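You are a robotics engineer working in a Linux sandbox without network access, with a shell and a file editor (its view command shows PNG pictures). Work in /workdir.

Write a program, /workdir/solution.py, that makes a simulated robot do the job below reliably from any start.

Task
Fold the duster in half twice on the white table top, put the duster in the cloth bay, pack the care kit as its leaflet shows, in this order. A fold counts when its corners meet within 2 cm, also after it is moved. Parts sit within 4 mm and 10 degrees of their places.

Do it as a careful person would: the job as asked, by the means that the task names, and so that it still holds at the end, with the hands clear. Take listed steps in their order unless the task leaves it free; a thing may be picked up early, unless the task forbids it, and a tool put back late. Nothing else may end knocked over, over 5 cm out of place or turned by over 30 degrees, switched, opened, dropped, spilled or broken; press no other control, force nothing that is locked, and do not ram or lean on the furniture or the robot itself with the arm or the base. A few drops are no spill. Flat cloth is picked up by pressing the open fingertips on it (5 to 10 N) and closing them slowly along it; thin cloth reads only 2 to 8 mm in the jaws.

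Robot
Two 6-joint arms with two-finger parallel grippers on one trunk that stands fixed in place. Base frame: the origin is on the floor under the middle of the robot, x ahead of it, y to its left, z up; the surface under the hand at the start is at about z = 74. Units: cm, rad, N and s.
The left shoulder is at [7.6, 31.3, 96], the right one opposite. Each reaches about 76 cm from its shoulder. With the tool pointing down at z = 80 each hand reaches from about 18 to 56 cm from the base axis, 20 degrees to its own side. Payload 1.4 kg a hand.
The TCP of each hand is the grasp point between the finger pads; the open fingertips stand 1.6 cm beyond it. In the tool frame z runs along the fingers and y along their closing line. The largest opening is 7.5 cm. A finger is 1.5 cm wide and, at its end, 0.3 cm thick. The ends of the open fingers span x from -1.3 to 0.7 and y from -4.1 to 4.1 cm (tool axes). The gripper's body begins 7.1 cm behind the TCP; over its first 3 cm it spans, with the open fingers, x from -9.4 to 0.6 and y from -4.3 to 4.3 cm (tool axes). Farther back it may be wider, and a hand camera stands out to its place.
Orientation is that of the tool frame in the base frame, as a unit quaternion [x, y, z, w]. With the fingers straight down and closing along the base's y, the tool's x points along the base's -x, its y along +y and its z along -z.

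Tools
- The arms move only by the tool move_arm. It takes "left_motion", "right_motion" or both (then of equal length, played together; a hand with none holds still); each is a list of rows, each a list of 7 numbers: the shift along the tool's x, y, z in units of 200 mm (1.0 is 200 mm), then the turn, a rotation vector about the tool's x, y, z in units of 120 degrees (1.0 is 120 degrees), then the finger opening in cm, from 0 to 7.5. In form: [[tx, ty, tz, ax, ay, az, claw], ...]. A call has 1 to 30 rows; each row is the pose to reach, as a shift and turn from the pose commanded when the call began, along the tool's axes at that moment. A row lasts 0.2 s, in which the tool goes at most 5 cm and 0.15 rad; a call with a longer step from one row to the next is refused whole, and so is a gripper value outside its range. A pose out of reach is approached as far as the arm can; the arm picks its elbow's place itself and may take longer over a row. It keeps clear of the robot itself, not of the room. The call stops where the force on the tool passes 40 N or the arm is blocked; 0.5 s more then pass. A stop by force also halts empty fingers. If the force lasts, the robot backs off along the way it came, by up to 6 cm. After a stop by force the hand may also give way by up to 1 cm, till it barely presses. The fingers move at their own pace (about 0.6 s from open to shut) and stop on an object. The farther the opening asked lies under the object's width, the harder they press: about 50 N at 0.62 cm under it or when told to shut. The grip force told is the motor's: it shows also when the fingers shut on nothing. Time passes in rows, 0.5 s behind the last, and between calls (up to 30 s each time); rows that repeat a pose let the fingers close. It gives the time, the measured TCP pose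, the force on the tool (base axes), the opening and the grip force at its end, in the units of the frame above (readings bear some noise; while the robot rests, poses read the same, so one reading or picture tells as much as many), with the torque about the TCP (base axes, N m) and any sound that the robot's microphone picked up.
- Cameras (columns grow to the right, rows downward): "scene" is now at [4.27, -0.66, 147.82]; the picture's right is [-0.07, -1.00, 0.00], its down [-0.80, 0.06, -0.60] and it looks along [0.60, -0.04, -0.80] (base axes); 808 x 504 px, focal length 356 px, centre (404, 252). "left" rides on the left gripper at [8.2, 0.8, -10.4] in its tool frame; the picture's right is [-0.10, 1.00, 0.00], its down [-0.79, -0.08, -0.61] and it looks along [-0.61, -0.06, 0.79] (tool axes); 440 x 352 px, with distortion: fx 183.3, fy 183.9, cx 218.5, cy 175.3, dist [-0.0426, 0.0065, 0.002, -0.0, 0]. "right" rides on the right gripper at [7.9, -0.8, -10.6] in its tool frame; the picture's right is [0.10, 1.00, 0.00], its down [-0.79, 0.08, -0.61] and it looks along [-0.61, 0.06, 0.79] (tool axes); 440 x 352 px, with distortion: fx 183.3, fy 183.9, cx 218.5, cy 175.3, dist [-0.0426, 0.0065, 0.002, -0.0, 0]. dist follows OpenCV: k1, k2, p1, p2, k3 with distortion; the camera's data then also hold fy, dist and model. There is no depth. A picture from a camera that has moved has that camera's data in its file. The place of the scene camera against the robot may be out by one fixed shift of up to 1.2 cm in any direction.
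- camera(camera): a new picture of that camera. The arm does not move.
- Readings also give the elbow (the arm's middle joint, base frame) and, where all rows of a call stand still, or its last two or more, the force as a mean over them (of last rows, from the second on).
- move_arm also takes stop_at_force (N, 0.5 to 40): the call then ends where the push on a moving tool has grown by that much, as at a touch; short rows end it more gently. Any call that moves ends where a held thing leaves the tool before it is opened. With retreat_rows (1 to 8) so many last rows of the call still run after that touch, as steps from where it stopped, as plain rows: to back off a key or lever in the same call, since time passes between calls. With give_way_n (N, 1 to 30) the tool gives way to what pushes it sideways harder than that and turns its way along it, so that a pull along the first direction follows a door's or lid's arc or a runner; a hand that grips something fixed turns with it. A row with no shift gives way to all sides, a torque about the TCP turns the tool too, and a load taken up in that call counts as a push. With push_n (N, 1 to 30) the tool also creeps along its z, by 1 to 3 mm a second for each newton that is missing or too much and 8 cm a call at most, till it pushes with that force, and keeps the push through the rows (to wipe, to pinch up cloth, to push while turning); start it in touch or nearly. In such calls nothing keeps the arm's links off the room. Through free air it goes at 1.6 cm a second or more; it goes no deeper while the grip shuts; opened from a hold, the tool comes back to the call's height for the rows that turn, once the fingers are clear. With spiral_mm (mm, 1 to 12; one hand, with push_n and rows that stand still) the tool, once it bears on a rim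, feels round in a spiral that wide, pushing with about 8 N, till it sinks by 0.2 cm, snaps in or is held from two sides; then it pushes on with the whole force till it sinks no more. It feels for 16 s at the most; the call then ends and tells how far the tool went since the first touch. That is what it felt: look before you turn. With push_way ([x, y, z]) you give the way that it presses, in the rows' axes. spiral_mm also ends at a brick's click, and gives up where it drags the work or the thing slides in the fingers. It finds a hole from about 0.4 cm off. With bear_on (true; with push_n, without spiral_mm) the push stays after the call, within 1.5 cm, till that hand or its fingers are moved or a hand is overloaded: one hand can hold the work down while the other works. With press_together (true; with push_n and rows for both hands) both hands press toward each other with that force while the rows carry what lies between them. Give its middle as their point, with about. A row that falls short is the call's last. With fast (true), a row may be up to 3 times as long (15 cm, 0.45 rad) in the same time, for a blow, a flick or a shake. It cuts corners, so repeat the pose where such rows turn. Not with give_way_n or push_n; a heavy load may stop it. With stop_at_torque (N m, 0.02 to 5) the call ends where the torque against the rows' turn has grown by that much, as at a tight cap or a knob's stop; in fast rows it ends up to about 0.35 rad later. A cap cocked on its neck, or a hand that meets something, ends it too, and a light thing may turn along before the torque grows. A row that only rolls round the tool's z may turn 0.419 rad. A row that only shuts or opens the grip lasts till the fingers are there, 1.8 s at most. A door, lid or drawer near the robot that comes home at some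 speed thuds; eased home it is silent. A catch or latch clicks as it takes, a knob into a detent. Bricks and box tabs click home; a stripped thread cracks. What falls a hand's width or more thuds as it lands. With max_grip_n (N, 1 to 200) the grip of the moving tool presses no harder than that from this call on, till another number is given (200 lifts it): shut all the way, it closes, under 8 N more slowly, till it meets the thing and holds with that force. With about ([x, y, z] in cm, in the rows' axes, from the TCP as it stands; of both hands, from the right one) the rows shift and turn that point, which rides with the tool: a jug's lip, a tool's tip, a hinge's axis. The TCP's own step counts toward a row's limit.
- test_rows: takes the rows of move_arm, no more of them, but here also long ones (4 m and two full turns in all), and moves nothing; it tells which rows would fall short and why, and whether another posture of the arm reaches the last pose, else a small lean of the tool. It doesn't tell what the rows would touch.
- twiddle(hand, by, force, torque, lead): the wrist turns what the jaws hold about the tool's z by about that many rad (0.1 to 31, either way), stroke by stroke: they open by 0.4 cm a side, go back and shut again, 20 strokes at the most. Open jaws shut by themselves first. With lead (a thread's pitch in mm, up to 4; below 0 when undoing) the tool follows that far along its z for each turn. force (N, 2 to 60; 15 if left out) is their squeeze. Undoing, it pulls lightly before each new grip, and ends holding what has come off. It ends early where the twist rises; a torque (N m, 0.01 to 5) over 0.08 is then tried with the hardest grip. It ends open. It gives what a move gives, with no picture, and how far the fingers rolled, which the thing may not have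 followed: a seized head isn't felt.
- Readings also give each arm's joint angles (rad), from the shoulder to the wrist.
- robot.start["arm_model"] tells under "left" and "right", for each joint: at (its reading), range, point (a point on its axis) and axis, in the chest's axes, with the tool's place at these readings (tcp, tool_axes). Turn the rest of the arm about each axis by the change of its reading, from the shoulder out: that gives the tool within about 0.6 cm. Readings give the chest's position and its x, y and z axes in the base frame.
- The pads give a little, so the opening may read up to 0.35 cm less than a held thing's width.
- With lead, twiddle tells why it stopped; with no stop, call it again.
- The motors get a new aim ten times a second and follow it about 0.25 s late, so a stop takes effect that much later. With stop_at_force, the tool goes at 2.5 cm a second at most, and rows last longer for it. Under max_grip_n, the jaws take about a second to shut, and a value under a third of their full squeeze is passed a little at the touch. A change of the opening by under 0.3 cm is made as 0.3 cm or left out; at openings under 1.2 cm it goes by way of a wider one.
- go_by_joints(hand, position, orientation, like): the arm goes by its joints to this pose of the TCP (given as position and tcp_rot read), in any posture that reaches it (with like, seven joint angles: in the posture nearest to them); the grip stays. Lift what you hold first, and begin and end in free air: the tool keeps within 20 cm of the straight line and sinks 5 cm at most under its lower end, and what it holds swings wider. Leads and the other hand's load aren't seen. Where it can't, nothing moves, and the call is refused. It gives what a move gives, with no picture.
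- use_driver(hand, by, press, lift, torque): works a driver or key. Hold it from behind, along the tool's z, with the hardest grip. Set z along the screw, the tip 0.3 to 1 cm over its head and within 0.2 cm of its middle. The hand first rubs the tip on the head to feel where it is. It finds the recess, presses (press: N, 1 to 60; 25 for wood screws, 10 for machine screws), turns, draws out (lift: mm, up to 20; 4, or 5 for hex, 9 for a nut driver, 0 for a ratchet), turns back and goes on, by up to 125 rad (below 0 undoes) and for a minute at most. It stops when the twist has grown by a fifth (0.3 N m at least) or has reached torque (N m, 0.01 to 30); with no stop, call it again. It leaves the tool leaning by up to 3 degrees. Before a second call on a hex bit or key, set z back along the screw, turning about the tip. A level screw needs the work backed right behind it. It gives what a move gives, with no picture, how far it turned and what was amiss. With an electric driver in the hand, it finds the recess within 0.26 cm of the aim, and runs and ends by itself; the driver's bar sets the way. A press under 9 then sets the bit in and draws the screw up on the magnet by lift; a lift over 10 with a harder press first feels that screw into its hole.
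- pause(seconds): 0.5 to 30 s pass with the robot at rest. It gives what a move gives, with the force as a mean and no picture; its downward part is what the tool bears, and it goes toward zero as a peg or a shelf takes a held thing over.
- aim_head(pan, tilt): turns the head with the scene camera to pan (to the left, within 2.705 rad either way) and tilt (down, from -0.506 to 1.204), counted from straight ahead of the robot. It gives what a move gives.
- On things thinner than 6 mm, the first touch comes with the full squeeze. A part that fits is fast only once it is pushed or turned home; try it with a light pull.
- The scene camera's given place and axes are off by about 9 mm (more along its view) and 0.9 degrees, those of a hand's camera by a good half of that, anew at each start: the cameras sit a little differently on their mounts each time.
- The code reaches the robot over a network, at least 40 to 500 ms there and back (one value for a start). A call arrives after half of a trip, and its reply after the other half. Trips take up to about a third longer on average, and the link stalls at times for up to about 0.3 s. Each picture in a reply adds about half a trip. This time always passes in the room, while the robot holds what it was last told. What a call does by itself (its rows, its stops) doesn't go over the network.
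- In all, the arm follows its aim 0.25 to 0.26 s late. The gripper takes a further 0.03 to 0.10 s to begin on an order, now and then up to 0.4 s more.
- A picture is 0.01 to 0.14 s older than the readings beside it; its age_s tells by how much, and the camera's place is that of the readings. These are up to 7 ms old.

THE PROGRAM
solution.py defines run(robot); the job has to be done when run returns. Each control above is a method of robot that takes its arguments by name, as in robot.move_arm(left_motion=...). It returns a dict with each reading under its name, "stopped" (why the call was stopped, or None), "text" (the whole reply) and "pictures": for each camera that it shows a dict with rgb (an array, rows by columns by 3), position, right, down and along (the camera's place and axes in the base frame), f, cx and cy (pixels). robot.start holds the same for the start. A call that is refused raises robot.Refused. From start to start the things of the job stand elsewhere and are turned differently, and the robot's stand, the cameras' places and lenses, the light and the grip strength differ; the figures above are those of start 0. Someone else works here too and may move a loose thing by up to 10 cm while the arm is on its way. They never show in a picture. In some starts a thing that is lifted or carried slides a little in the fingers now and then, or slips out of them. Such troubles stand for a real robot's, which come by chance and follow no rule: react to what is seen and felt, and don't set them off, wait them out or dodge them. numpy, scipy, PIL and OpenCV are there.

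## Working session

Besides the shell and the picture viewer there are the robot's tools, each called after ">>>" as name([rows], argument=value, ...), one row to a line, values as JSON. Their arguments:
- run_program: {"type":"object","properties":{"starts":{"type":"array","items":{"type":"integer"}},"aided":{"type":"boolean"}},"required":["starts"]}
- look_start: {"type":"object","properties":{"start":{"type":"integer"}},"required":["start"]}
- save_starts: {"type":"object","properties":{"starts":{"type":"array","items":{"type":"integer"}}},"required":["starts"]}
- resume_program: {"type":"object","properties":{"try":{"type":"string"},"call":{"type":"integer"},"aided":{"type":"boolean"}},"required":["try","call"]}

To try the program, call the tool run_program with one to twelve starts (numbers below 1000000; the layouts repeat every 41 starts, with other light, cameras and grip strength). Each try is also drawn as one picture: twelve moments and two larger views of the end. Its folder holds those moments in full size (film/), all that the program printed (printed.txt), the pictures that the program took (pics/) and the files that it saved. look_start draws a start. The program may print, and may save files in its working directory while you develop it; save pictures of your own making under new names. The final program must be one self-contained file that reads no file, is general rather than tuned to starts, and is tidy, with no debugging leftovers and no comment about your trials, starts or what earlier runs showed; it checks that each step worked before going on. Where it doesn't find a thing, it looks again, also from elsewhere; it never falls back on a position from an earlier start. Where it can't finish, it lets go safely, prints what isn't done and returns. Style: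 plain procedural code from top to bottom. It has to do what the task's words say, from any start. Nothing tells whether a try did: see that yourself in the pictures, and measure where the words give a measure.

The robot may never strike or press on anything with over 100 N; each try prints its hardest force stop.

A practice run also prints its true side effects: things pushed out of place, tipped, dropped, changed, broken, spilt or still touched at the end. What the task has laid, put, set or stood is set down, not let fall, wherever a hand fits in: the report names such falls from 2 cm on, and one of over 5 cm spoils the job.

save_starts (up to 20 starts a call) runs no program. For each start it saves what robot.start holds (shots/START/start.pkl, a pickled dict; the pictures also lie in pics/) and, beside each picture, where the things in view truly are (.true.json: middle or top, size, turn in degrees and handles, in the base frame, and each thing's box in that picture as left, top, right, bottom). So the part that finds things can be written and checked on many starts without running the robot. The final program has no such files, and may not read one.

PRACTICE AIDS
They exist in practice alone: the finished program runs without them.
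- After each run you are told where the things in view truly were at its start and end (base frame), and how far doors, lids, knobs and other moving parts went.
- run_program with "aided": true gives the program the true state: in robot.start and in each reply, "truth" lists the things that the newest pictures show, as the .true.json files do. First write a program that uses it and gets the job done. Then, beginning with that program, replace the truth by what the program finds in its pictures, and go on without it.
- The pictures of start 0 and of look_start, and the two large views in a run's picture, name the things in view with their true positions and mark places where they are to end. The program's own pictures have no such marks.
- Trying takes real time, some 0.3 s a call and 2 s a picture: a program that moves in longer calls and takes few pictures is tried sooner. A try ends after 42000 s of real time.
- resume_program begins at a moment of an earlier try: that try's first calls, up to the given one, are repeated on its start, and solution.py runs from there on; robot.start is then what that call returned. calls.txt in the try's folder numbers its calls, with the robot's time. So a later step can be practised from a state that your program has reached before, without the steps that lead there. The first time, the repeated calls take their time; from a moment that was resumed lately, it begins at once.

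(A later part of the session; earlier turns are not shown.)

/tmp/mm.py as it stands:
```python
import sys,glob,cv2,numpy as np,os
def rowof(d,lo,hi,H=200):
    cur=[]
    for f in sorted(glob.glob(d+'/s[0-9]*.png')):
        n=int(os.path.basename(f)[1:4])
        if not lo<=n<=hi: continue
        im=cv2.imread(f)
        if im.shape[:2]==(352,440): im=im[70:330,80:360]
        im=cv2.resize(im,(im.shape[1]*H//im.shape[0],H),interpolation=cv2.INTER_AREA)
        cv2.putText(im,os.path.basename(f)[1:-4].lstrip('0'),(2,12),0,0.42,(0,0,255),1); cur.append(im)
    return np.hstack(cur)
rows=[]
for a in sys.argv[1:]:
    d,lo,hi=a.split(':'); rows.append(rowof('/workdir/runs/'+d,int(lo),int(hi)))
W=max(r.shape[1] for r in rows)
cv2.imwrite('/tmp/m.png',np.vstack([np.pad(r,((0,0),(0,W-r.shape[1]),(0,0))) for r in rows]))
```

```bash
cd /workdir; cat dev/b_cal.py dev/c_see.py
```

```text
# ---------------------------------------------------------------- calibration

# Poses of the left hand (x, y, z, yaw, pitch, roll) from which it surveys the room; the right hand mirrors them.
SURVEY = [(26, 38, 95, 0.3, 0.0, 0.0), (38, 34, 93, -0.5, 0.15, 0.25), (47, 30, 95, 0.1, 0.55, 0.0),
          (30, 24, 94, 0.6, 0.0, 0.0), (25, 22, 99, -0.3, 0.2, -0.3), (45, 12, 94, -0.45, 0.5, 0.25),
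          (32, 10, 94, -1.2, 0.05, 0.0), (34, 8, 93, 0.1, 0.1, -0.25)]
FINGER_POINTS = np.array([[0.72, 3.86, 1.38], [0.72, -3.86, 1.38]])
NO_CHANGE = (np.zeros(3), np.eye(3))


def gripper_silhouette(views):
    """What stays dark in all of a hand's pictures is its own gripper. Gives that mask and the fingertips' pixels."""
    brightest = np.max([view["rgb"].max(2) for view in views], 0)
    fine = cv2.resize(brightest, None, fx=4, fy=4, interpolation=cv2.INTER_CUBIC)
    tips = []
    for guess in project(dict(views[0], pose=S["fix"][views[0]["name"]]["told mount"]), FINGER_POINTS):
        corner = ((guess + 0.5) * 4).astype(int) - 80
        patch = fine[corner[1]:corner[1] + 190, corner[0]:corner[0] + 160]
        level = (np.percentile(patch, 5) + np.median(patch[:40])) / 2
        _, labels, stats, _ = cv2.connectedComponentsWithStats((patch < level).astype(np.uint8))
        rows, columns = np.nonzero(labels == 1 + np.argmax(stats[1:, cv2.CC_STAT_AREA]))
        tips.append((corner + [columns[rows < rows.min() + 4].mean() + 0.5, rows.min()]) / 4 - 0.5)
    return (brightest < level).astype(np.uint8), np.array(tips)


def features(cam, hidden):
    """The picture's key points as rays with descriptors, and its straight edges as normals of their planes."""
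    grey = cv2.cvtColor(cam["rgb"], cv2.COLOR_RGB2GRAY)
    free = 1 - cv2.dilate(hidden, np.ones((15, 15), np.uint8))
    points, marks = cv2.SIFT_create(1500, contrastThreshold=0.015).detectAndCompute(
        np.uint8(np.sqrt(grey / 255) * 255), free)
    ends = cv2.createLineSegmentDetector().detect(grey)[0].reshape(-1, 2, 2)
    ends = ends[(np.linalg.norm(ends[:, 0] - ends[:, 1], axis=1) > 25) & (sample(free, ends.mean(1)) > 0)]
    return {"rays": sights(cam, np.array([point.pt for point in points]) - 0.25),
            "marks": np.sqrt(marks / marks.sum(1, keepdims=True)),
            "edges": unit(np.cross(sights(cam, ends[:, 0]), sights(cam, ends[:, 1])))}


def matching_rays(a, b, pose_a, pose_b, slack):
    """Pairs of key points that look alike and whose rays meet within slack."""
    rays_a, rays_b, base = a["rays"] @ pose_a[1].T, b["rays"] @ pose_b[1].T, unit(pose_b[0] - pose_a[0])
    meet = (np.abs(unit(np.cross(base, rays_a)) @ rays_b.T) < slack) & \
           ((rays_a @ base)[:, None] > rays_b @ base - slack)
    alike = np.where(meet, a["marks"] @ b["marks"].T, 0)
    i, j = np.arange(len(alike)), alike.argmax(1)
    best, mutual = alike[i, j], alike.argmax(0)[j] == i
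    alike[i, j] = 0
    good = mutual & (best > 0.88) & (1 - best < 0.62 * (1 - alike.max(1)))
    return np.stack([a["rays"][i[good]], b["rays"][j[good]]], 1)


def arm_fix(hand, change, lean):
    """Joint offsets, the column's shift and lean, and the tool's offset on the wrist, from 15 and 2 numbers."""
    tilt = rot([*lean, 0])
    return {"joints": change[:6], "base": (BASE[hand] - tilt @ BASE[hand] + change[6:9], tilt),
            "tool": nudged(NO_CHANGE, change[9:15])}


def fit_calibration(views):
    """Adjusts the arms and the scene camera till all pictures agree and the room's edges are plumb and level."""
    arm = [0.012, 0.012, 0.004, 0.03, 0.03, 0.04, 0.8, 0.25, 0.1] + [0.05] * 3 + [0.006] * 3
    backlash = [0.0025, 0.0008, 0.0008, 0.0014, 0.002, 0.002]
    spread = np.array(2 * arm + [0.015] * 2 + [1.0] * 3 + [0.02] * 3 + len(views) * backlash)
    found = [features(view, S["own gripper"].get(view["name"], 0 * view["rgb"][..., 0])) for view in views]
    joints = [view["name"] in SIDE and joints_for(
        view["name"], *chain(view["pose"], inverse(S["fix"][view["name"]]["told mount"]))) for view in views]

    def fixes(x):
        return {"left": arm_fix("left", x[:15], x[30:32]), "right": arm_fix("right", x[15:30], x[30:32])}

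    def poses(x):
        result, fix = [], fixes(x)
        for view, q, play_now in zip(views, joints, x[38:].reshape(-1, 6)):
            name = view["name"]
            if name == "scene":
                result.append(nudged(view["pose"], x[32:38]))
            else:
                wrist = chain(fix[name]["base"], pose_for(name, q + fix[name]["joints"] + play_now))
                result.append(chain(chain(wrist, fix[name]["tool"]), S["fix"][name]["mount"]))
        return result

    def errors(x):
        p, R = (np.array(part) for part in zip(*poses(x)))
        a, b = np.einsum("nkij,nkj->kni", R[pairs], rays)
        base = p[pairs[:, 1]] - p[pairs[:, 0]]
        miss = (np.cross(base, a) * b).sum(1) / np.linalg.norm(np.hstack([np.cross(base, a), np.cross(base, b)]), axis=1)
        return np.concatenate([miss, (R[edge_view, edge_axis] * edges).sum(1)])

    x = np.zeros(len(spread))
    for slack, edge_slack, scales in ((0.13, 0.0, (0.05, 0.02, 0.008)), (0.03, 0.03, (0.01, 0.005)),
                                      (0.012, 0.012, (0.004, 0.004))):
        now = poses(x)
        matches = {(i, j): matching_rays(found[i], found[j], now[i], now[j], slack)
                   for i in range(len(views)) for j in range(i)}
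        matches = {pair: both for pair, both in matches.items() if len(both) >= 4}
        pairs = np.array([pair for pair, both in matches.items() for _ in both])
        rays = np.vstack(list(matches.values()))
        edge_view = np.concatenate([np.full(len(one["edges"]), i) for i, one in enumerate(found)])
        edges = np.vstack([one["edges"] for one in found])
        off_axis = np.abs(np.vstack([one["edges"] @ pose[1].T for one, pose in zip(found, now)]))
        straight_ones = off_axis.min(1) < edge_slack
        edge_view, edges, edge_axis = edge_view[straight_ones], edges[straight_ones], off_axis.argmin(1)[straight_ones]
        x = robust_fit(errors, x, spread, scales)
    for hand, fix in fixes(x).items():
        S["fix"][hand].update(fix)
    S["fix"]["scene"] = x[32:38]
    S["dev x"] = x  # DEV
    return int((np.abs(errors(x)[:len(pairs)]) < 0.005).sum())


def fit_mount(hand, views, tools):
    """Finds how the camera sits on the gripper from where the fingertips show in its pictures."""
    told = [chain(inverse(held_at), view["pose"]) for view, held_at in zip(views, tools)]
    told = (np.mean([p for p, _ in told], 0), Rotation.from_matrix([R for _, R in told]).mean().as_matrix())
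    S["fix"][hand]["told mount"] = told
    S["own gripper"][hand], tips = gripper_silhouette(views)
    change = robust_fit(lambda x: (project(dict(views[0], pose=nudged(told, x)), FINGER_POINTS) - tips).ravel(),
                        np.zeros(6), [0.4] * 3 + [0.005] * 3, (5, 1, 0.3))
    S["fix"][hand]["mount"] = nudged(told, change)
    S["dev mount " + hand] = change  # DEV


def calibrate():
    """Surveys the room with all three cameras and works out the arms' and cameras' errors. Gives the pictures."""
    S["grip"] = {hand: OPEN for hand in SIDE}
    park("left", "right")
    note(S["robot"].aim_head(pan=0.0, tilt=1.03))
    views, tools = [raw_picture("scene")], {hand: [] for hand in SIDE}
    for both in zip(SURVEY, SURVEY[::-1]):
        travel({hand: [(np.array([x, y * SIDE[hand], z], float), tool(yaw * SIDE[hand], pitch, roll * SIDE[hand]))]
                for hand, (x, y, z, yaw, pitch, roll) in zip(SIDE, both)})
        note(S["robot"].pause(seconds=0.5))
        for hand in SIDE:
            views.append(raw_picture(hand))
            tools[hand].append(S["read"][hand])
    park("left", "right")
    for hand in SIDE:
        fit_mount(hand, [view for view in views if view["name"] == hand], tools[hand])
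    if fit_calibration(views) < 250:
        raise Failed("the cameras' pictures could not be brought to agree")
    note(S["last"])
    for hand in SIDE:
        S["aim"][hand] = true_pose(hand, S["sent"][hand])
    return [calibrated(view) for view in views]


def begin(robot):
    S.clear()
    S.update(robot=robot, read={}, pose={}, sent={}, aim={}, grip={hand: OPEN for hand in SIDE},
             fix={hand: arm_fix(hand, np.zeros(15), np.zeros(2)) for hand in SIDE})
    S["own gripper"] = {}
    note(robot.start)
    resync("left", "right")


# ---------------------------------------------------------------- shapes

# Colours against the table's white: log red/green, log green/blue and log brightness, then their tolerances.
COLOURS = {"red": (0.95, 0.05, -0.9, 0.25, 0.12, 0.6), "green": (-0.52, 0.45, -0.9, 0.2, 0.18, 0.6),
           "amber": (0.46, 0.52, -1.0, 0.11, 0.14, 0.5), "cork": (0.245, 0.375, -0.45, 0.06, 0.08, 0.5),
           "brown": (0.29, 0.19, -1.15, 0.09, 0.08, 0.4), "black": (0.0, -0.03, -1.35, 0.07, 0.08, 0.35),
           "yellow": (0.19, 0.87, -0.5, 0.08, 0.2, 0.6), "cream": (0.07, 0.15, -0.5, 0.07, 0.09, 0.5),
           "white": (0.0, 0.025, -0.15, 0.06, 0.06, 0.55), "foam": (-0.15, 0.08, -1.2, 0.1, 0.1, 0.45),
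           "card": (0.3, 0.35, -0.6, 0.1, 0.12, 0.6)}

# Along a finger: z, the x of its back and its thickness, in tool axes.
FINGER = [(1.6, -0.9, 0.25), (0.0, -2.0, 0.45), (-1.0, -2.6, 0.65), (-2.0, -3.3, 1.1), (-3.0, -4.0, 1.55),
          (-4.0, -4.7, 1.95), (-5.0, -5.5, 2.3), (-6.0, -6.3, 2.7), (-7.0, -7.0, 3.0)]


def shape_of(size, is_round, edges, skin):
    """edges: (point, direction, normal, other normal, is a crease); skin: (point, normal, colour)."""
    return {"size": np.array(size), "round": is_round, "edges": [np.array(column) for column in zip(*edges)],
            "skin": [np.array(column) for column in zip(*skin)]}


def box_shape(size, colour):
    half, axes, edges, skin = np.array(size) / 2, np.eye(3), [], []
    for i, j, k in ((0, 1, 2), (1, 2, 0), (2, 0, 1)):
        count = max(3, round(size[i] * 1.2))
        for a in (1, -1):
            for b in (1, -1):
                edges += [(half * (a * axes[j] + b * axes[k] + t * axes[i]), axes[i], a * axes[j], b * axes[k], True)
                          for t in np.linspace(-1, 1, 2 * count + 1)[1::2] * 0.9]
                skin += [(half * (a * axes[i] + 0.45 * b * axes[j] + t * axes[k]), a * axes[i], colour)
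                         for t in (-0.5, 0.5)]
    return shape_of(size, False, edges, skin)


def round_shape(sections):
    """A body of revolution from (lower z, its radius, upper z, its radius, colour), bottom first."""
    height, width, edges, skin = sections[-1][2], 2 * max(section[1] for section in sections), [], []
    for n in range(24):
        out, before, after = (at(heading((n + d) * math.pi / 12), 0) for d in (0, -0.5, 0.5))
        for k, (z0, r0, z1, r1, colour) in enumerate(sections):
            low, high = out * r0 + UP * (z0 - height / 2), out * r1 + UP * (z1 - height / 2)
            slope = UP * (r0 - r1) / (z1 - z0)
            count = max(2, round((z1 - z0) * 1.2))
            edges += [(low + (high - low) * t, unit(high - low), before + slope, after + slope, False)
                      for t in np.linspace(0, 1, 2 * count + 1)[1::2]]
            if k == 0 or colour != sections[k - 1][4]:
                edges.append((low, np.cross(UP, out), out, -UP if k == 0 else out, True))
            if n % 3 == 0:
                skin.append(((low + high) / 2, unit(out + slope), colour))
        edges.append((high, np.cross(UP, out), out, UP, True))
        if n % 4 == 0:
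            skin.append((high - out * r1 / 2, UP, colour))
    return shape_of((width, width, height), True, edges, skin)


# The kit's parts in the leaflet's order, with the frame at their middle and z along their upright axis.
PARTS = {"pot": round_shape([(0, 1.6, 3.9, 1.6, "white"), (4.0, 1.47, 5.8, 1.47, "red")]),
         "tin": round_shape([(0, 2.87, 4.6, 2.9, "green")]),
         "bottle": round_shape([(0, 2.17, 2.0, 2.17, "amber"), (2.0, 2.18, 7.3, 2.18, "cream"),
                                (7.3, 2.25, 9.6, 1.05, "amber"), (9.65, 1.22, 11.2, 1.22, "black")]),
         "cork": box_shape((5.7, 2.7, 7.5), "cork"),
         **{colour: box_shape((1.9, 1.9, 6.0), colour) for colour in ("black", "brown", "yellow", "white")}}
STICKS = ("black", "brown", "yellow", "white")

# The caddy, with its frame on the table under its middle and x towards the cloth bay.
FOAM_Z, RIM_Z, FLOOR_Z = 3.05, 3.4, 0.4
CADDY_HALF, BAY_X, BAY_HALF = np.array([17.35, 11.0]), 6.35, 10.6
ROUND_POCKETS = {"bottle": (-8.7, 6.8, 2.3), "tin": (-8.7, 0.0, 3.0), "pot": (-8.7, -6.8, 1.7)}
FRONT_ROW_X, STICK_POCKETS_Y, LABEL_X = -14.93, (9.15, 5.45, -5.45, -9.15), -16.69


def level_edges(x, y, half_x, half_y, z, spacing, sides=(0, 1, 2, 3)):
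    """Edge points round a level rectangle; its sides are counted from the far one to the left."""
    edges = []
    for side in sides:
        out = at(heading(side * math.pi / 2), 0)
        along = np.cross(UP, out)
        count = max(2, round(2 * (half_x if side % 2 else half_y) / spacing))
        edges += [([x, y, z] + (out + t * along) * [half_x, half_y, 0], along, UP, UP, True)
                  for t in np.linspace(-1, 1, 2 * count + 1)[1::2] * 0.92]
    return edges


def caddy_shape():
    edges, skin = level_edges(FRONT_ROW_X, 0, 1.41, 2.96, FOAM_Z, 0.7), []
    for x, y, radius in ROUND_POCKETS.values():
        for out in (at(heading(n * math.pi / 12), 0) for n in range(24)):
            edges.append(([x, y, FOAM_Z] + out * radius, np.cross(UP, out), UP, UP, True))
    for y in STICK_POCKETS_Y:
        edges += level_edges(FRONT_ROW_X, y, 1.01, 1.01, FOAM_Z, 0.65)
        edges += level_edges(LABEL_X, y, 0.55, 1.33, FOAM_Z, 0.65, (0, 1, 3))
    edges += level_edges(BAY_X, 0, 11.0, 11.0, RIM_Z, 1.3, (0, 1, 3))
    edges += level_edges(BAY_X, 0, BAY_HALF, BAY_HALF, RIM_Z, 1.3)
    edges += level_edges(-11.0, 0, 6.35, 11.0, FOAM_Z, 1.1, (1, 2, 3))
    for y in np.linspace(-10, 10, 7):
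        skin += [([x, y, FOAM_Z], UP, "foam") for x in (-5.2, -12.3, -13.2)]
        skin += [([x, y, RIM_Z], UP, "card") for x in (-3.5, 6.0, 16.0)]
    return shape_of((34.7, 22.0, RIM_Z), False, edges, skin)


CADDY = caddy_shape()
TABLE_HALF = np.array([35.0, 60.2])
TABLE = shape_of((*2 * TABLE_HALF, 0), False, level_edges(0, 0, *TABLE_HALF, 0, 2.0, (0, 1, 3)),
                 [([x, y, 0], UP, "white") for x in (-15, 10, 31) for y in (-56, 25, 56)])


def finger_points(opening, side):
    return np.array([[x, side * (opening / 2 + y), z] for z, back, thick in FINGER
                     for x in np.linspace(0.7, back, 4) for y in (0, thick)])


# ---------------------------------------------------------------- seeing things

def studied(cam):
    """Adds to a picture what the searches need: what the robot itself hides, its colours and its edges."""
    rgb = cam["rgb"]
    pixels = np.dstack(np.meshgrid(np.arange(1.5, rgb.shape[1], 4), np.arange(1.5, rgb.shape[0], 4)))
    on_plate = np.zeros(pixels.shape[:2], bool)
    for level in PLATE[2] + np.array([0.2, -4.0, -8.0]):
        x, y, _ = np.moveaxis(on_plane(cam, pixels, level), -1, 0)
        on_plate |= (x < PLATE[0] + 1.2) & (np.abs(y) < PLATE[1]) & (cam["pose"][0][2] > level)
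    hidden = cv2.resize(np.uint8(on_plate), rgb.shape[1::-1])
    if cam["name"] in SIDE:
        mounted = dict(cam, pose=S["fix"][cam["name"]]["mount"])
        below = int(project(mounted, [0.7, 0, -5.5])[1])
        hidden[below:] |= S["own gripper"][cam["name"]][below:]
        for side in (1, -1):
            cv2.fillPoly(hidden, [cv2.convexHull(np.int32(project(mounted, finger_points(cam["gap"], side)) + 0.5))], 1)
        hidden = cv2.dilate(hidden, np.ones((7, 7), np.uint8))
    table = np.stack(np.meshgrid(np.arange(20.0, 75, 1.5), np.arange(-65.0, 45, 1.5), TABLE_Z), -1).reshape(-1, 3)
    seen = sample(rgb * (1 - hidden[..., None]), project(cam, table), 0).astype(float)
    seen = seen[(seen.min(1) > 0.68 * seen.max(1)) & (seen.min(1) > 0.6 * np.percentile(seen.min(1), 99))]
    logs = np.log((rgb + 6.0) / ((np.median(seen, 0) if len(seen) > 8 else np.full(3, 165.0)) + 6)).astype(np.float32)
    root = np.sqrt(rgb.astype(np.float32) + 4)
    soft = cv2.GaussianBlur(root, (0, 0), 0.9)
    across, down = cv2.Sobel(soft, -1, 1, 0, scale=1 / 8), cv2.Sobel(soft, -1, 0, 1, scale=1 / 8)
    return dict(cam, free=1 - hidden, root=root, likeness={},
                tones=np.dstack([logs[..., 0] - logs[..., 1], logs[..., 1] - logs[..., 2], logs.mean(2)]),
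                slopes=np.dstack([(across ** 2).sum(2), (across * down).sum(2), (down ** 2).sum(2)]))


def look(name):
    return studied(picture(name))


def likeness(view, colour):
    """For each pixel, from 0 to 1, how well it has this colour."""
    if colour not in view["likeness"]:
        centre, tolerance = np.float32(COLOURS[colour]).reshape(2, 3)
        view["likeness"][colour] = np.exp(-0.5 * (((view["tones"] - centre) / tolerance) ** 2).sum(2))
    return view["likeness"][colour]


def edges_seen(shape, view, places, R):
    """For the shape at each of the places: its edge points, their pixels and normals, and which of them show."""
    points, directions, normals, others, crease = shape["edges"]
    points = places[:, None] + points @ R.T
    to_camera = view["pose"][0] - points
    first, second = ((to_camera * (n @ R.T)).sum(-1) > 0 for n in (normals, others))
    pixels = project(view, points)
    along = unit(project(view, points + 0.05 * directions @ R.T) - pixels)
    shows = ((first != second) | (first & crease)) & (sample(view["free"], pixels, 0) > 0)
    return points, pixels, along[..., ::-1] * [-1, 1], shows


def support(shape, views, places, R, shaded=False):
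    """For each of the places, from 0 to 1, how well the pictures show the shape's edges and colours there.
    In the shade of a hand, colours count for little."""
    sums = np.zeros((4, len(places)))
    for view in views:
        _, pixels, normals, shows = edges_seen(shape, view, places, R)
        slopes, nx, ny = sample(view["slopes"], pixels), normals[..., 0], normals[..., 1]
        square = slopes[..., 0] * nx * nx + 2 * slopes[..., 1] * nx * ny + slopes[..., 2] * ny * ny
        total = slopes[..., 0] + slopes[..., 2]
        sums[:2] += [(shows * (square / (total + 0.015)) ** 3).sum(1), shows.sum(1)]
        points, normals, colours = shape["skin"]
        points = places[:, None] + points @ R.T
        pixels = project(view, points)
        shows = ((unit(view["pose"][0] - points) * (normals @ R.T)).sum(-1) > 0.2) & (sample(view["free"], pixels, 0) > 0)
        for colour in set(colours):
            some = colours == colour
            sums[2] += (sample(likeness(view, colour), pixels[:, some]) * shows[:, some]).sum(1)
        sums[3] += shows.sum(1)
    return sums[0] / (sums[1] + 5) * np.minimum(1, 0.75 * shaded + sums[2] / (sums[3] + 1) / 0.5)


def nearest_edges(view, pixels, normals, reach):
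    """Looks along each normal for the picture's edge; gives its pixel and whether there is one."""
    steps = np.arange(-reach - 1, reach + 1.01, 0.5)
    lines = pixels[:, None] + steps[:, None] * normals[:, None]
    profile = sum(sample(view["root"], lines + k * normals[:, None, ::-1] * [1, -1]) for k in (-1, 0, 1)) / 3
    slope, steps = np.linalg.norm(profile[:, 2:] - profile[:, :-2], axis=2), steps[1:-1]
    peaks = (slope[:, 1:-1] >= slope[:, 2:]) & (slope[:, 1:-1] >= slope[:, :-2])
    best = np.argmax(peaks * np.sqrt(slope[:, 1:-1]) * np.exp(-0.5 * (steps[1:-1] / reach) ** 2), 1) + 1
    before, top, after = (slope[np.arange(len(best)), best + k] for k in (-1, 0, 1))
    offset = steps[best] + 0.25 * np.clip((before - after) / np.minimum(before - 2 * top + after, -1e-6), -1, 1)
    return pixels + offset[:, None] * normals, (top > 0.15) & peaks.any(1)


def fit_pose(shape, views, pose, spread, reaches=(5, 3, 2, 1.5)):
    """Shifts and turns the pose, by about spread (x, y, z and three turns), till the shape's edges fit."""
    change = np.zeros(6)
    for reach in reaches:
        p, R = nudged(pose, change)
        targets = []
        for view in views:
            _, pixels, normals, shows = (a[0] for a in edges_seen(shape, view, p[None], R))
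            if shows.sum() > 5:
                found, good = nearest_edges(view, pixels[shows], normals[shows], reach)
                targets.append((view, shape["edges"][0][shows][good], found[good], normals[shows][good]))

        def errors(x):
            place, axes = nudged(pose, x)
            return np.concatenate([((project(view, place + points @ axes.T) - found) * normals).sum(1)
                                   for view, points, found, normals in targets])

        if targets:
            change = robust_fit(errors, change, np.maximum(spread, 1e-5), (reach / 3,))
    return nudged(pose, change)


def grid(low, high, step):
    return np.stack(np.meshgrid(*(np.arange(a, b + 1e-6, step) for a, b in zip(low, high))), -1).reshape(-1, 2)


def best_pose(shape, views, spots, z, turns, shaded=False):
    """Tries the shape at these spots in each of the turns and polishes the best. Gives its support and pose."""
    places = np.column_stack([spots, np.full(len(spots), z)])
    scores = np.array([support(shape, views, places, R, shaded) for R in turns])
    best = (0.0, None)
    for index in np.argsort(-scores, axis=None)[:4]:
        turn, place = divmod(index, len(spots))
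        upright = shape["round"] and turns[turn][2, 2] > 0.5
        p, R = fit_pose(shape, views, (places[place], turns[turn]), [1, 1, 0, 0, 0, 0 if upright else 0.3], (3, 2, 1.5))
        best = max(best, (float(support(shape, views, p[None], R, shaded)[0]), (p, R)), key=lambda pair: pair[0])
    return best


def upper_part(shape, low):
    """The shape without what lies below low in its own frame."""
    return dict(shape, **{key: [column[shape[key][0][:, 2] > low] for column in shape[key]] for key in ("edges", "skin")})


def stances(name, fallen):
    """The ways in which a part can rest on the table: the height of its middle, and its axes at all headings."""
    shape = PARTS[name]
    if not fallen:
        period = math.pi if name == "cork" else math.pi / 2
        yaws = [0.0] if shape["round"] else np.arange(0, period, math.pi / 10)
        return [(shape["size"][2] / 2, [rot([0, 0, yaw]) for yaw in yaws])]
    yaws = np.arange(0, 2 * math.pi if shape["round"] else math.pi, math.pi / 12)
    return [(shape["size"][down] / 2, [rot([0, 0, yaw]) @ rot(math.pi / 2 * np.eye(3)[1 - down]) for yaw in yaws])
            for down in ((0, 1) if name == "cork" else (0,))]


def colour_votes(colour, views, spots, heights):
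    """How much the pictures show this colour, and not a wide patch of it, at these levels over each spot."""
    votes, seen = np.zeros(len(spots)), np.ones(len(spots))
    for view in views:
        like = likeness(view, colour)
        if colour == "white":
            light = view["tones"][..., 2]
            around = cv2.medianBlur(np.uint8(np.clip(128 + 100 * light, 0, 255)), 31) / np.float32(100) - 1.28
            like = like * cv2.GaussianBlur(np.minimum(np.abs(light - around), 0.15), (0, 0), 2)
        like = like - 0.8 * cv2.blur(like, (41, 41))
        for height in heights:
            pixels = project(view, np.column_stack([spots, np.full(len(spots), height)]))
            free = sample(view["free"], pixels, 0)
            votes += free * sample(like, pixels)
            seen += free
    return votes / seen


def find_part(name, views, spots, level, fallen):
    """The best pose of the part resting on this level at one of the spots, with its support."""
    best, colour = (0.0, None), {"pot": "red", "tin": "green", "bottle": "amber"}.get(name, name)
    for half, turns in stances(name, fallen):
        heights = {"pot": [4.6, 5.6], "bottle": [6.3, 7.3]}.get(name, [0.4 * half, half, 1.9 * half])
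        votes = colour_votes(colour, views, spots, level + np.array([half] if fallen else heights))
        if fallen and name in ("pot", "bottle"):
            votes = np.max([colour_votes(colour, views, spots + (2.0 if name == "pot" else 2.8) * heading(angle),
                                         [level + half]) for angle in np.arange(8) * math.pi / 4], 0)
        elif name == "bottle":
            votes = np.minimum(votes, colour_votes("black", views, spots, [level + 10.2, level + 11.2])) + 0.1 * votes
        tried = spots[np.argsort(-votes)[:(400 if name in ("white", "bottle") else 120) * (3 if fallen else 1)]]
        best = max(best, best_pose(PARTS[name], views, tried, level + half, turns), key=lambda pair: pair[0])
    return best


def find_caddy(views):
    """The caddy's pose and its support; its dark foam and its card bay tell where to try it."""
    spots = grid((18, -75), (80, 20), 1.5)
    points, _, colours = CADDY["skin"]
    best = (-1.0, None, None)
    for yaw in np.arange(-0.6, 0.61, 0.1):
        places = np.column_stack([spots, np.full(len(spots), TABLE_Z)])[:, None] + points @ rot([0, 0, yaw]).T
        votes = sum(sample(likeness(view, colour), project(view, places[:, colours == colour]), 0).sum(1)
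                    for view in views for colour in set(colours))
        best = max(best, (votes.max(), spots[votes.argmax()], yaw), key=lambda entry: entry[0])
    _, spot, yaw = best
    return best_pose(CADDY, views, grid(spot - 2.4, spot + 2.4, 0.4), TABLE_Z,
                     [rot([0, 0, yaw + turn]) for turn in np.arange(-0.12, 0.121, 0.03)])
```

```bash
cd /workdir; cat sim/pol2.py; cat sim/x3.py; cat sim/cl.py
```

```text
exec(open('pol.py').read())
P.update(flaw=1.3,bend=3.0,span=13,slant=1.0,inset=2.8,tol=(0.5,0.05),turn=0.8,extra=2,shake=0,W=5.2,minends=15)
def hems_of(outline):
    corners=[c for c in corners_of(outline) if c['flaw']<P['flaw']]; hems=[]
    for corner in corners:
        for way in (1,-1):
            leg=outline[(corner['index']+way*np.arange(0,122))%len(outline)]
            count=0
            for k in range(40,len(leg),2):
                chord=unit(leg[k]-leg[3])
                if np.abs((leg[3:k]-leg[3])@left_of(chord)).max()>P['tol'][0]+P['tol'][1]*k*SPACING or unit(leg[k]-leg[k-8])@chord<P['turn']: break
                count=k
            if count:
                far=[c for c in corners if norm(c['tip']-leg[count])<2]
                hems.append(dict(points=leg[:count+1][::way],square=(True,bool(far))[::way],length=count*SPACING,flaw=corner['flaw']))
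    return hems
def hem_plan(hem):
    pts=hem['points']; ends=[]
    if unit(pts[0]-pts[-1])[1]<math.cos(P['slant']): return None
    for way,square in zip((1,-1),hem['square']):
        leg=pts[::way]; k=int((FROM_CORNER if square else P['bend'])/SPACING)
        along=unit(leg[k+14]-leg[k-4]); ends.append((leg[k]+left_of(along)*way*P['inset'],along))
    span=norm(ends[0][0]-ends[1][0])
    if span<P['span']: return None
    poses={h:pinching(h,spot,[angle_of(along)+t for t in(0,.3,-.3)],FACING_PITCH if span>18 else .35) for h,(spot,along) in zip(SIDE,ends)}
    return None if any(p is None for p in poses.values()) else (span+4*sum(hem['square'])-3*hem['flaw'],poses)
def ends_plan(outline):
    C=corners_of(outline); middle=outline.mean(0); opts=[]
    for a in C:
        for b in C:
            d=a['tip']-b['tip']
            if norm(d)>P['minends']+5 and d[1]>norm(d)*math.cos(P['slant']):
                opts.append((min(norm(d),30)-P.get('wf',4)*(min(a['flaw'],1.5)+min(b['flaw'],1.5))-P.get('wx',.6)*((a['tip']+b['tip'])/2-middle)[0],a,b))
    for score,a,b in sorted(opts,key=lambda o:-o[0]):
        poses={}
        for h,c,o in zip(SIDE,(a,b),(b,a)):
            u=unit(o['tip']-c['tip']); inw=unit(c['inward']+.3*u)
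            poses[h]=pinching(h,c['tip']+2.9*inw,[angle_of(unit(inw+u*w)) for w in (.5,2,9)],FACING_PITCH)
        if all(p is not None for p in poses.values()): return score,poses
def by_two(outline,poses):
    for h in SIDE: take_cloth(h,outline,poses[h],P['W'])
    span=max(norm(tip_of('left')-tip_of('right'))-1,13); L=CLOTH-DEPTH+1+P['extra']; pitch=FACING_PITCH if span>18 else .35
    lift_between(L,span,FACING,pitch)
    while span-norm(tip_of('left')-tip_of('right'))<1.2 and span<40:
        span+=2.5; carry_cloth(abreast([(-3,L+3)],span,FACING,pitch))
    span=norm(tip_of('left')-tip_of('right'))
    if P['shake']: shake(span,L,pitch)
    if P.get('hangpic'): shot('hang','front')
    carry_cloth(abreast([(x-3,h) for x,h in laying(L,2.0)],span,FACING,pitch)); let_go(*SIDE); park(*SIDE)
def done(outline):
    e=area_of(outline)>500 and near_edge(outline,.85)
    return bool(e) and all(c['flaw']<1 and norm(near_corner(c['tip'])[1])<1 for c in e)
def episode(k,steps=6):
    setup(H[k],seed=k,young=YOUNG[k%3]); seq=''
    for _ in range(steps+1):
        outline=cloth_outline()
        if done(outline): shot('done'); return seq+'!'
        if _==steps: break
        plan=best_hem(outline); kind='H'
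        if plan is None: plan=ends_plan(outline); kind='E'
        shot(kind if plan else '',marks=[placed(TIP,p)-[0,0,74] for p in plan[1].values()] if plan else ())
        try:
            if plan: seq+=kind; by_two(outline,plan[1])
            else: seq+='t'; trail(outline)
        except LostHold: seq+='x'; lay_aside()
    shot('end'); return seq
exec(open('back.py').read()); exec(open('pol2.py').read())
import time; t=time.time(); H=heaps(); P['hangpic']=1
out=batch(episode,range(12)); builtins.print([o[0] for o in out],time.time()-t)
"""Own small cloth model (pinned vertices instead of fingers), cm outside."""
import mujoco, numpy as np, cv2, math, time
from scipy.spatial.transform import Rotation as Ro
mujoco.set_mju_user_warning(lambda s: None)
N=17; L=28.5; H=L/(N-1)
IJ=np.array([(i,j) for i in range(N) for j in range(N)]); MAT=IJ*H-L/2
def tris(i0=0,i1=N-1,j0=0,j1=N-1):
    T=[]
    for i in range(i0,i1):
        for j in range(j0,j1):
            a,b,c,e=i*N+j,(i+1)*N+j,(i+1)*N+j+1,i*N+j+1
            T+=[(a,b,c),(a,c,e)] if not ALT or (i+j)%2==0 else [(a,b,e),(b,c,e)]
    return np.array(T)
ALT=False
CORN=[0,(N-1)*N,N*N-1,N-1]
def build(young=3e4,dt=0.004,mu=0.6,mut=0.4,damp=1.5,imp=0.95,r=0.001):
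    m0=0.02/N/N
    bodies=''.join(f'<body name="v{k}" pos="{x/100} {y/100} 0"><joint type="slide" axis="1 0 0"/><joint type="slide" axis="0 1 0"/><joint type="slide" axis="0 0 1"/><inertial pos="0 0 0" mass="{m0}" diaginertia="1e-9 1e-9 1e-9"/></body>' for k,(x,y) in enumerate(MAT))
    def flex(name,T,inner):
        ids,loc=np.unique(T,return_inverse=True)
        return f'<flex name="{name}" dim="2" radius="{r}" body="{" ".join("v%d"%i for i in ids)}" vertex="{"0 0 0 "*len(ids)}" element="{" ".join(map(str,loc.ravel()))}">{inner}</flex>'
    fl=flex('c',tris(),f'<contact contype="0" conaffinity="0" selfcollide="none" internal="false"/><elasticity young="{young}" poisson="0" thickness="0.001" elastic2d="bend"/>')
    for k,(a,b) in enumerate([(0,0),(0,8),(8,0),(8,8)]):
        fl+=flex(f'p{k}',tris(a,a+8,b,b+8),f'<contact selfcollide="auto" internal="false" condim="3" friction="{mu}" solref="0.01 1" solimp="0.9 0.95 0.001"/>')
    eq=''.join(f'<connect body1="v{k}" anchor="0 0 0" active="false" solref="0.008 1" solimp="0.99 0.99 0.001"/>' for k in range(N*N))
    x=f'''<mujoco><option timestep="{dt}" integrator="Euler" solver="CG" iterations="30" tolerance="1e-7" jacobian="sparse"/><size memory="300M"/>
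<worldbody><geom type="plane" size="2 2 .1" friction="{mut}" priority="1" solref="0.01 1"/>{bodies}</worldbody><deformable>{fl}</deformable>
<equality>{eq}<flex flex="c" solref="{2*dt} 1" solimp="{imp} {imp} 0.001"/></equality></mujoco>'''
    m=mujoco.MjModel.from_xml_string(x); m.dof_damping[:]=damp*m0
    return m
def tool(yaw=0,pitch=0,roll=0): return Ro.from_euler('ZYX',[yaw,-pitch,roll]).as_matrix()   # x heading, y closing, z up
class Sim:
    def __init__(s,**kw): s.m=build(**kw); s.d=mujoco.MjData(s.m); s.h={}; s.set(np.c_[MAT,np.full(N*N,.1)])
    def set(s,X):
        mujoco.mj_resetData(s.m,s.d); s.d.qpos[:]=((X-np.c_[MAT,np.zeros(N*N)])/100).ravel(); s.h={}
    @property
    def X(s): return s.d.qpos.reshape(-1,3)*100+np.c_[MAT,np.zeros(N*N)]
    def apply(s):
        s.d.eq_active[:N*N]=0
        for g in s.h.values():
            s.d.eq_active[g['ids']]=1; s.m.eq_data[g['ids'],3:6]=(g['p']+g['loc']@tool(*g['a']).T)/100
    def wait(s,t):
        s.apply(); mujoco.mj_step(s.m,s.d,max(1,int(round(t/s.m.opt.timestep))))
        if not np.abs(s.d.qvel).max()<30: raise RuntimeError('blown')
    def grip(s,hand,spot,yaw,w=5.4,all_layers=False):
        X=s.X; p=np.array([*spot,0.]); Q=(X-p)@tool(yaw)
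        near=(np.abs(Q[:,0])<1.05)&(np.abs(Q[:,1])<w/2+.5)
        if not near.any(): return False
        if not all_layers:
            k=np.nonzero(near)[0]; seed=k[np.argmax(Q[k,2]-0.25*np.abs(Q[k,1]))]
            near&=np.linalg.norm(MAT-MAT[seed],axis=1)<w/2+1.6
        ids=np.nonzero(near)[0]; q=Q[ids]; mid=(q[:,1].max()+q[:,1].min())/2; mid=q[np.argmin(np.abs(q[:,1]-mid)),1]
        u=q[:,1]-mid; half=np.abs(u).max()
        g=s.h[hand]=dict(ids=ids,p=p,a=np.array([yaw,0.,0.]),loc=q)
        for th in np.linspace(0,1.45,40):
            f=th/1.45; g['loc']=np.c_[q[:,0],mid*(1-f)+u*np.cos(th),q[:,2]*(1-f)+.15*f+(half-np.abs(u))*np.sin(th)]; s.wait(.016)
        return True
    def move(s,ways,v=15.,hook=None):
        """ways: hand -> list of (x,y,z,yaw[,pitch[,roll]])"""
        for goals in zip(*ways.values()):
            G={h:np.r_[g,np.zeros(6-len(g))] for h,g in zip(ways,goals)}; A={h:np.r_[s.h[h]['p'],s.h[h]['a']] for h in ways}
            T=max(max(np.linalg.norm((G[h]-A[h])[:3])/v,np.abs(G[h]-A[h])[3:].max()/(v/12)) for h in ways); n=max(1,int(T/.008))
            for k in range(1,n+1):
                for h in ways: c=A[h]+(G[h]-A[h])*k/n; s.h[h]['p'],s.h[h]['a']=c[:3],c[3:]
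                s.wait(.008)
            if hook: hook()
    def drop(s,*hands):
        for h in hands or list(s.h): s.h.pop(h)
        s.wait(.6)
T=tris()
def mask(X,k=4):
    lo=X[:,:2].min(0)-2; P=((X[:,:2]-lo)*k*16).astype(np.int32); im=np.zeros((int(np.ptp(X[:,1])*k)+4*k,int(np.ptp(X[:,0])*k)+4*k),np.uint8)
    for t in P[T]: cv2.fillConvexPoly(im,t,1,8,4)
    return im,lo
def opened(X): return mask(X)[0].sum()/16/(L+.25)**2
def draw(X,view='top',k=3.5,size=170,tag='',marks=()):
    A={'top':[[0,-1,0],[-1,0,0],[0,0,1]],'front':[[0,-1,0],[0,0,-1],[-1,0,0]],'side':[[1,0,0],[0,0,-1],[0,-1,0]]}[view]
    Q=X@np.array(A,float).T; c=(Q.max(0)+Q.min(0))/2; Q=Q-c; im=np.full((size,size,3),225,np.uint8); P=Q[:,:2]*k+size/2
    n=np.cross(Q[T[:,1]]-Q[T[:,0]],Q[T[:,2]]-Q[T[:,0]]); n/=np.linalg.norm(n,axis=1,keepdims=True)
    for t in np.argsort(Q[T][:,:,2].mean(1)):
        sh=.45+.55*abs(n[t]@[.3,.3,.9]); col=np.array((40,130,235) if n[t,2]<0 else (200,150,70))*sh
        cv2.fillConvexPoly(im,(P[T[t]]*16).astype(np.int32),col.tolist(),8,4)
    for i,c_ in enumerate(CORN): cv2.putText(im,str(i),(int(P[c_,0])-4,int(P[c_,1])+4),0,.4,(0,0,0),1)
    for q in marks:
        u=((np.array([q[0],q[1],q[2] if len(q)>2 else 0.])@np.array(A,float).T-c)[:2]*k+size/2).astype(int); cv2.drawMarker(im,tuple(map(int,u)),(0,140,0),0,7,1)
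    cv2.putText(im,tag,(2,11),0,.38,(0,0,200),1); im[-1]=im[:,-1]=0
    return im
def sheet(rows,f='/tmp/m.png'):
    R=[np.hstack(r) for r in rows]; W=max(r.shape[1] for r in R); cv2.imwrite(f,np.vstack([np.pad(r,((0,0),(0,W-r.shape[1]),(0,0))) for r in R]))
```

```bash
cd /workdir; ls runs/047_start21 runs/026_start21 | head -100; tail -5 runs/047_start21/log.txt; grep -n FOLD1 runs/*/log.txt | cut -c1-330; nproc; free -g | head -2
```

```text
runs/026_start21:
calls.txt
film
film.png
log.txt
pics
printed.txt
s001_Tstart.png
s002_pot_look.png
s003_pot_look.png
s004_white_look.png
s005_white_look.png
s006_cork_look.png
s007_cork_look.png
s008_black_look.png
s009_black_look.png
s010_brown_look.png
s011_brown_look.png
s012_Tloop.png
s013_left_corner.png
s014_left_held.png
s015_Tkite.png
s016_right_corner.png
s017_right_corner.png
s018_right_held.png
s019_Ttriangle.png
s020_left_corner.png
s021_left_corner.png
s022_left_corner.png
s023_left_held.png
s024_Tloop.png
s025_left_corner.png
s026_left_corner.png
s027_left_corner.png
s028_left_held.png
s029_right_corner.png
s030_right_held.png
s031_Tlaid.png
s032_left_placed.png
s033_right_placed.png
s034_left_free.png
s035_right_free.png
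s036_Thalf.png
solution.py
state_clear.pkl
state_half.pkl
state_laid.pkl

runs/047_start21:
calls.txt
film
film.png
log.txt
pics
printed.txt
s001_left_open.png
s002_right_open.png
s003_left_free.png
s004_right_free.png
s005_Tquarter.png
solution.py
state_quarter.pkl
 623.0 free ([[55.8, -14.2, 75.7], [56.7, -13.8, 74.1], [56.9, -13.8, 74.3], [56.8, -13.4, 75.1]], 0.27, 76.2) [1.9, 0.3, 0.9, 1.4, 1.8, 1.1] 2.38 tip [56.35 -1.82 80.1 ]
 623.0 free ([[55.8, -14.2, 75.7], [56.7, -13.8, 74.1], [56.9, -13.8, 74.3], [56.8, -13.4, 75.1]], 0.27, 76.2) [1.9, 0.3, 0.9, 1.4, 1.8, 1.1] 2.37 tip [ 55.92 -12.76  80.53]
 633.5 top 5 quarter ([[55.8, -14.2, 75.7], [56.7, -13.8, 74.1], [56.9, -13.8, 74.3], [56.8, -13.4, 75.1]], 0.27, 76.2) area 218 [1.9, 0.3, 0.9, 1.4, 1.8, 1.1]
 633.5 (array([48.29, -8.78]), array([-0.27,  0.96]), 15.081304550170898, 15.322286605834961) ('in frame', [[-0.7, -0.4, 1.7], [0.1, 0.0, 0.1], [0.3, 0.0, 0.3], [0.2, 0.4, 1.1]])
 635.8 MARK quarter
runs/042_start1/log.txt:84: 380.9 FOLD1 ([[23.5, -14.7, 74.4], [22.9, -15.7, 74.1], [27.4, 13.1, 74.9], [28.1, 11.8, 76.0]], 0.52, 76.0) [1.2, 29.2, 1.8, 26.9, 28.1, 28.1] ('in frame', [[0.2, -13.5, 0.4], [-0.2, -14.6, 0.1], [-0.4, 14.6, 0.9], [0.5, 13.4, 2.0]])
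runs/042_start5/log.txt:73: 340.8 FOLD1 ([[28.5, 3.7, 74.2], [24.2, -23.2, 74.5], [21.7, -23.5, 74.1], [26.8, 4.7, 74.3]], 0.5, 76.6) [27.2, 2.5, 28.7, 2.0, 28.0, 28.0] ('in frame', [[2.6, 13.4, 0.2], [-0.5, -13.7, 0.5], [-3.0, -14.1, 0.1], [0.9, 14.3, 0.3]])
2
               total        used        free      shared  buff/cache   available
Mem:               3           0           3           0           0           3
```

```bash
cd /workdir; cat dev/f2.py; cat dev/mm.py; sed -n 1,140p dev/d_parts.py
```

```text
def folded_to(outline, long, short):
    _, _, length, width = rectangle_of(outline)
    print('rect %.1f %.1f fill %.2f' % (length, width, area_of(outline) / length / width))
    return abs(length - long) < 2.5 and abs(width - short) < 2.5 and area_of(outline) > 0.8 * length * width


def spread_and_fold(outline):
    edge = area_of(outline) > 480 and near_edge(outline, 0.85)
    if not edge:
        untangle(outline)
        return False
    insets = take_edge(outline, *edge) if all(corner["flaw"] < 1 for corner in edge) else None
    if insets is None:
        print('by corners')
        for hand, corner in zip(SIDE, edge):
            take_cloth(hand, outline, corner_pinch(hand, corner), 5.4)
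        lay_out(26, 0.8)
        let_go("left", "right")
        return False
    print('insets', insets)
    if fold_once(insets) or fold_once(insets):
        return True
    lay_by_edge(insets, 2.0)
    let_go("left", "right")
    return False


def run(robot):
    begin(robot)
    survey_things(calibrate())
    choose_zone(); park('left', 'right'); print('zone', S['zone'], S['table'])
    try:
        note_duster(see_cloth('start'))
        clear_zone()
        folds = 0
        for attempt in range(7):
            try:
                park("left", "right")
                outline = see_cloth('loop%d' % folds)
                note_duster(outline)
                mark('m%d' % attempt)
                if folds == 2 and folded_to(outline, CLOTH / 2, CLOTH / 2):
                    put_in_bay(outline); park('right'); snap()
                    break
                elif folds == 1 and folded_to(outline, CLOTH, CLOTH / 2):
                    folds = 0
                    fold_again(outline)
                    folds = 2
                elif folds or attempt > 4:
                    break
                else:
                    folds = int(spread_and_fold(outline))
            except LostHold:
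                print('LOST', gap('left'), gap('right')); lay_aside(); folds = 0
    except Failed as e:
        print('FAILED', e)
import sys,glob,cv2,numpy as np,os
def rowof(d,lo,hi,H=int(os.environ.get("H",200))):
    cur=[]
    for f in sorted(glob.glob(d+'/s[0-9]*.png')):
        n=int(os.path.basename(f)[1:4])
        if not lo<=n<=hi: continue
        im=cv2.imread(f)
        if im.shape[:2]==(352,440): im=im[70:330,80:360]
        im=cv2.resize(im,(im.shape[1]*H//im.shape[0],H),interpolation=cv2.INTER_AREA)
        cv2.putText(im,os.path.basename(f)[1:-4].lstrip('0'),(2,12),0,0.42,(0,0,255),1); cur.append(im)
    return np.hstack(cur)
rows=[]
for a in sys.argv[1:]:
    d,lo,hi=a.split(':'); rows.append(rowof('/workdir/runs/'+d,int(lo),int(hi)))
W=max(r.shape[1] for r in rows)
cv2.imwrite('/tmp/m.png',np.vstack([np.pad(r,((0,0),(0,W-r.shape[1]),(0,0))) for r in rows]))


# ---------------------------------------------------------------- what stands where

SEEN = 0.3


def find_table(view):
    """The middle of the table top: its outline is tried round about the caddy and the duster."""
    spots = grid(S["caddy"][0][:2] + [0, 18], S["caddy"][0][:2] + [26, 46], 0.5)
    return best_pose(TABLE, [view], spots, TABLE_Z, [np.eye(3)])[1][0][:2]


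def block(low, high):
    """An obstacle (pose, half sizes, is round) that is square to the base frame."""
    low, high = np.array(low, float), np.array(high, float)
    return ((low + high) / 2, np.eye(3)), (high - low) / 2, False


def obstacles(without=()):
    """Everything that a hand has to keep off, by name."""
    x, y = S["table"]
    things = {name: (pose, PARTS[name]["size"] / 2, PARTS[name]["round"]) for name, pose in S["parts"].items()}
    things["caddy"] = (raised(S["caddy"], 1.55), np.append(CADDY_HALF, 1.55), False)
    things["bay"] = (chain(S["caddy"], (np.array([BAY_X, 0, 2.0]), np.eye(3))), np.array([11.0, 11.0, 2.0]), False)
    things["plate"] = block((-20, -PLATE[1], 78), PLATE - [0.5, 0, 0.5])
    things["leaflet"] = block((x + 8, y - 54, 70), (x + 34, y + 1, 101))
    things["next table"] = block((0, y + 61, 70), (x + 40, y + 120, 78))
    if S["duster"] is not None:
        things["duster"] = S["duster"]
    return {name: thing for name, thing in things.items() if name not in without}


def distances(points, thing):
    (p, R), half, is_round = thing
    q = (points - p) @ R
    over = np.abs(q) - half
    if is_round:
        over = np.stack([np.hypot(q[..., 0], q[..., 1]) - half[0], over[..., 2]], -1)
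    return np.linalg.norm(np.maximum(over, 0), axis=-1) + np.minimum(over.max(-1), 0)


def clearance(points, things):
    return min(float(distances(points, thing).min()) for thing in things.values())


def hand_points(opening):
    """Points on the fingers, the gripper's body and its camera, in tool axes."""
    body = [[-4.4 + 5 * math.cos(a), 5 * math.sin(a), z] for a in np.arange(10) * math.pi / 5
            for z in (-7.1, -10.0, -14.0, -18.0)]
    rail = [[x, y, -7.1] for x in (0.6, -2.0, -4.5, -7.0) for y in np.linspace(-7, 7, 7)]
    camera = [[8.6 + x, y, -11.4 + z] for x in (-1.7, 1.7) for y in (-2.2, 0, 2.2) for z in (-1.7, 1.7)]
    return np.vstack([finger_points(opening, 1), finger_points(opening, -1), body, rail, camera, [[4.0, 0, -11.0]]])


def placed(points, pose):
    return pose[0] + points @ pose[1].T


def table_spots(step, border):
    x, y = S["table"]
    return grid((max(x - 34 + border, 17), y - 59 + border), (x + 34 - border, y + 59 - border), step)


def is_upright(pose):
    return pose[1][2, 2] > 0.95


def search_part(name, views, near=None, stands=False):
    """Looks for the part in these pictures wherever nothing else is known to be. Gives its support and pose."""
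    spots = table_spots(0.5, 1.5)
    if near is not None:
        spots = spots[np.linalg.norm(spots - near[:2], axis=1) < 6]
    places = np.column_stack([spots, np.full(len(spots), TABLE_Z + 1)])
    things = obstacles((name, "duster", "plate", "caddy", "bay"))
    free = np.min([distances(places, thing) - 2 * (key == "leaflet") for key, thing in things.items()], 0) > 0.3
    x, y, _ = ((places - S["caddy"][0]) @ S["caddy"][1]).T
    on_caddy = (np.abs(x) < CADDY_HALF[0]) & (np.abs(y) < CADDY_HALF[1])
    levels = [(TABLE_Z, ~on_caddy)]
    if not stands:
        levels += [(TABLE_Z + FOAM_Z, on_caddy & (x < BAY_X - BAY_HALF)), (TABLE_Z + 0.9, on_caddy & (x > BAY_X - BAY_HALF))]
    found = [(0.0, None)]
    for level, there in levels:
        for fallen in (False,) if stands else (False, True):
            if (free & there).any():
                score, pose = find_part(name, views, spots[free & there], level, fallen)
                found.append((score - 0.04 * fallen - 0.1 * (level > TABLE_Z), pose))
    print("search", name, len(views), *["%.2f %s" % (a, b[0].round(1)) for a, b in found if b and a > 0.2], S["truth"].get(TN[name], {}).get("centre"))  # DEV
    return max(found, key=lambda pair: pair[0])


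def overviews(spot, hand=None):
    """Two pictures of the spot by a hand's camera, from well above everything and from either side."""
    hand, views = hand or ("left" if spot[1] > -5 else "right"), []
    park("left" if hand == "right" else "right")
    for side in (-0.4, 0.4):
        reach = np.clip(norm(spot[:2] - BASE[hand][:2]) - 4, 24, 42)
        p = at(BASE[hand][:2] + reach * heading(bearing(hand, spot) - side / 2), 93.0)
        p[0] = max(p[0], 27.0)
        here = S["aim"][hand]
        travel({hand: [with_room(hand, raised(here, max(0.0, 93 - here[0][2]))),
                       (p, tool(bearing(hand, spot) + side, 0.1 if reach > 30 else -0.1))]})
        views.append(look(hand))
    return views


def locate(name):
    """Finds a part that is not where it was thought to be: from the head, then from close by with a hand's camera."""
    last = S["parts"].pop(name, None)
    park("left", "right")
    views = [look("scene")]
    middle = at(S["table"] + [-10, 25], TABLE_Z)
    spots = [None, S.pop("lost at", middle if last is None else last[0]), middle, middle - [0, 35, 0],
             middle + [-14, 12, 0], S["caddy"][0], middle + [22, 10, 0]]
    for spot in spots:
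        if spot is not None:
            views += overviews(spot)
        score, pose = search_part(name, views)
        if score > 0.25:
            close = overviews(pose[0])
            score, pose = search_part(name, views[:1] + close, pose[0])
            if score > 0.42:
                S["parts"][name] = pose
                return
            views += close
    raise Failed(f"the part '{name}' is not to be found")


def check_parts():
    """Looks whether the loose parts still stand where they were, and finds those again that have been moved."""
    view = look("scene")
    for name, (p, R) in list(S["parts"].items()):
        places = np.column_stack([grid(p[:2] - 1.2, p[:2] + 1.2, 0.3), np.full(81, p[2])])
        score = float(support(PARTS[name], [view], places, R).max())
        before, at_the_time = S["shown"].get(name, (0.0, p))
        S["shown"][name] = (score, p)
        if name not in S["packed"] and score < 0.4 * before and norm(p - at_the_time) < 0.5:
            print("moved?", name, score, before)  # DEV
            del S["shown"][name]
            locate(name)
```

```bash
cd /workdir; python3 - <<'E'
import cv2,numpy as np
fs=['runs/026_start21/s034_left_free.png','runs/026_start21/s035_right_free.png','runs/047_start21/s003_left_free.png','runs/047_start21/s004_right_free.png','runs/042_start1/'+sorted(f for f in __import__('os').listdir('runs/042_start1') if 'free' in f)[0],'runs/042_start5/'+sorted(f for f in __import__('os').listdir('runs/042_start5') if 'free' in f)[0]]
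o=[]
for f in fs:
    im=cv2.imread(f)[60:330,50:390]; o.append(cv2.resize(im,None,fx=1.5,fy=1.5,interpolation=cv2.INTER_CUBIC))
cv2.imwrite('/tmp/m.png',np.vstack([np.hstack(o[:3]),np.hstack(o[3:])]))
E
```

```text
(no output)
```

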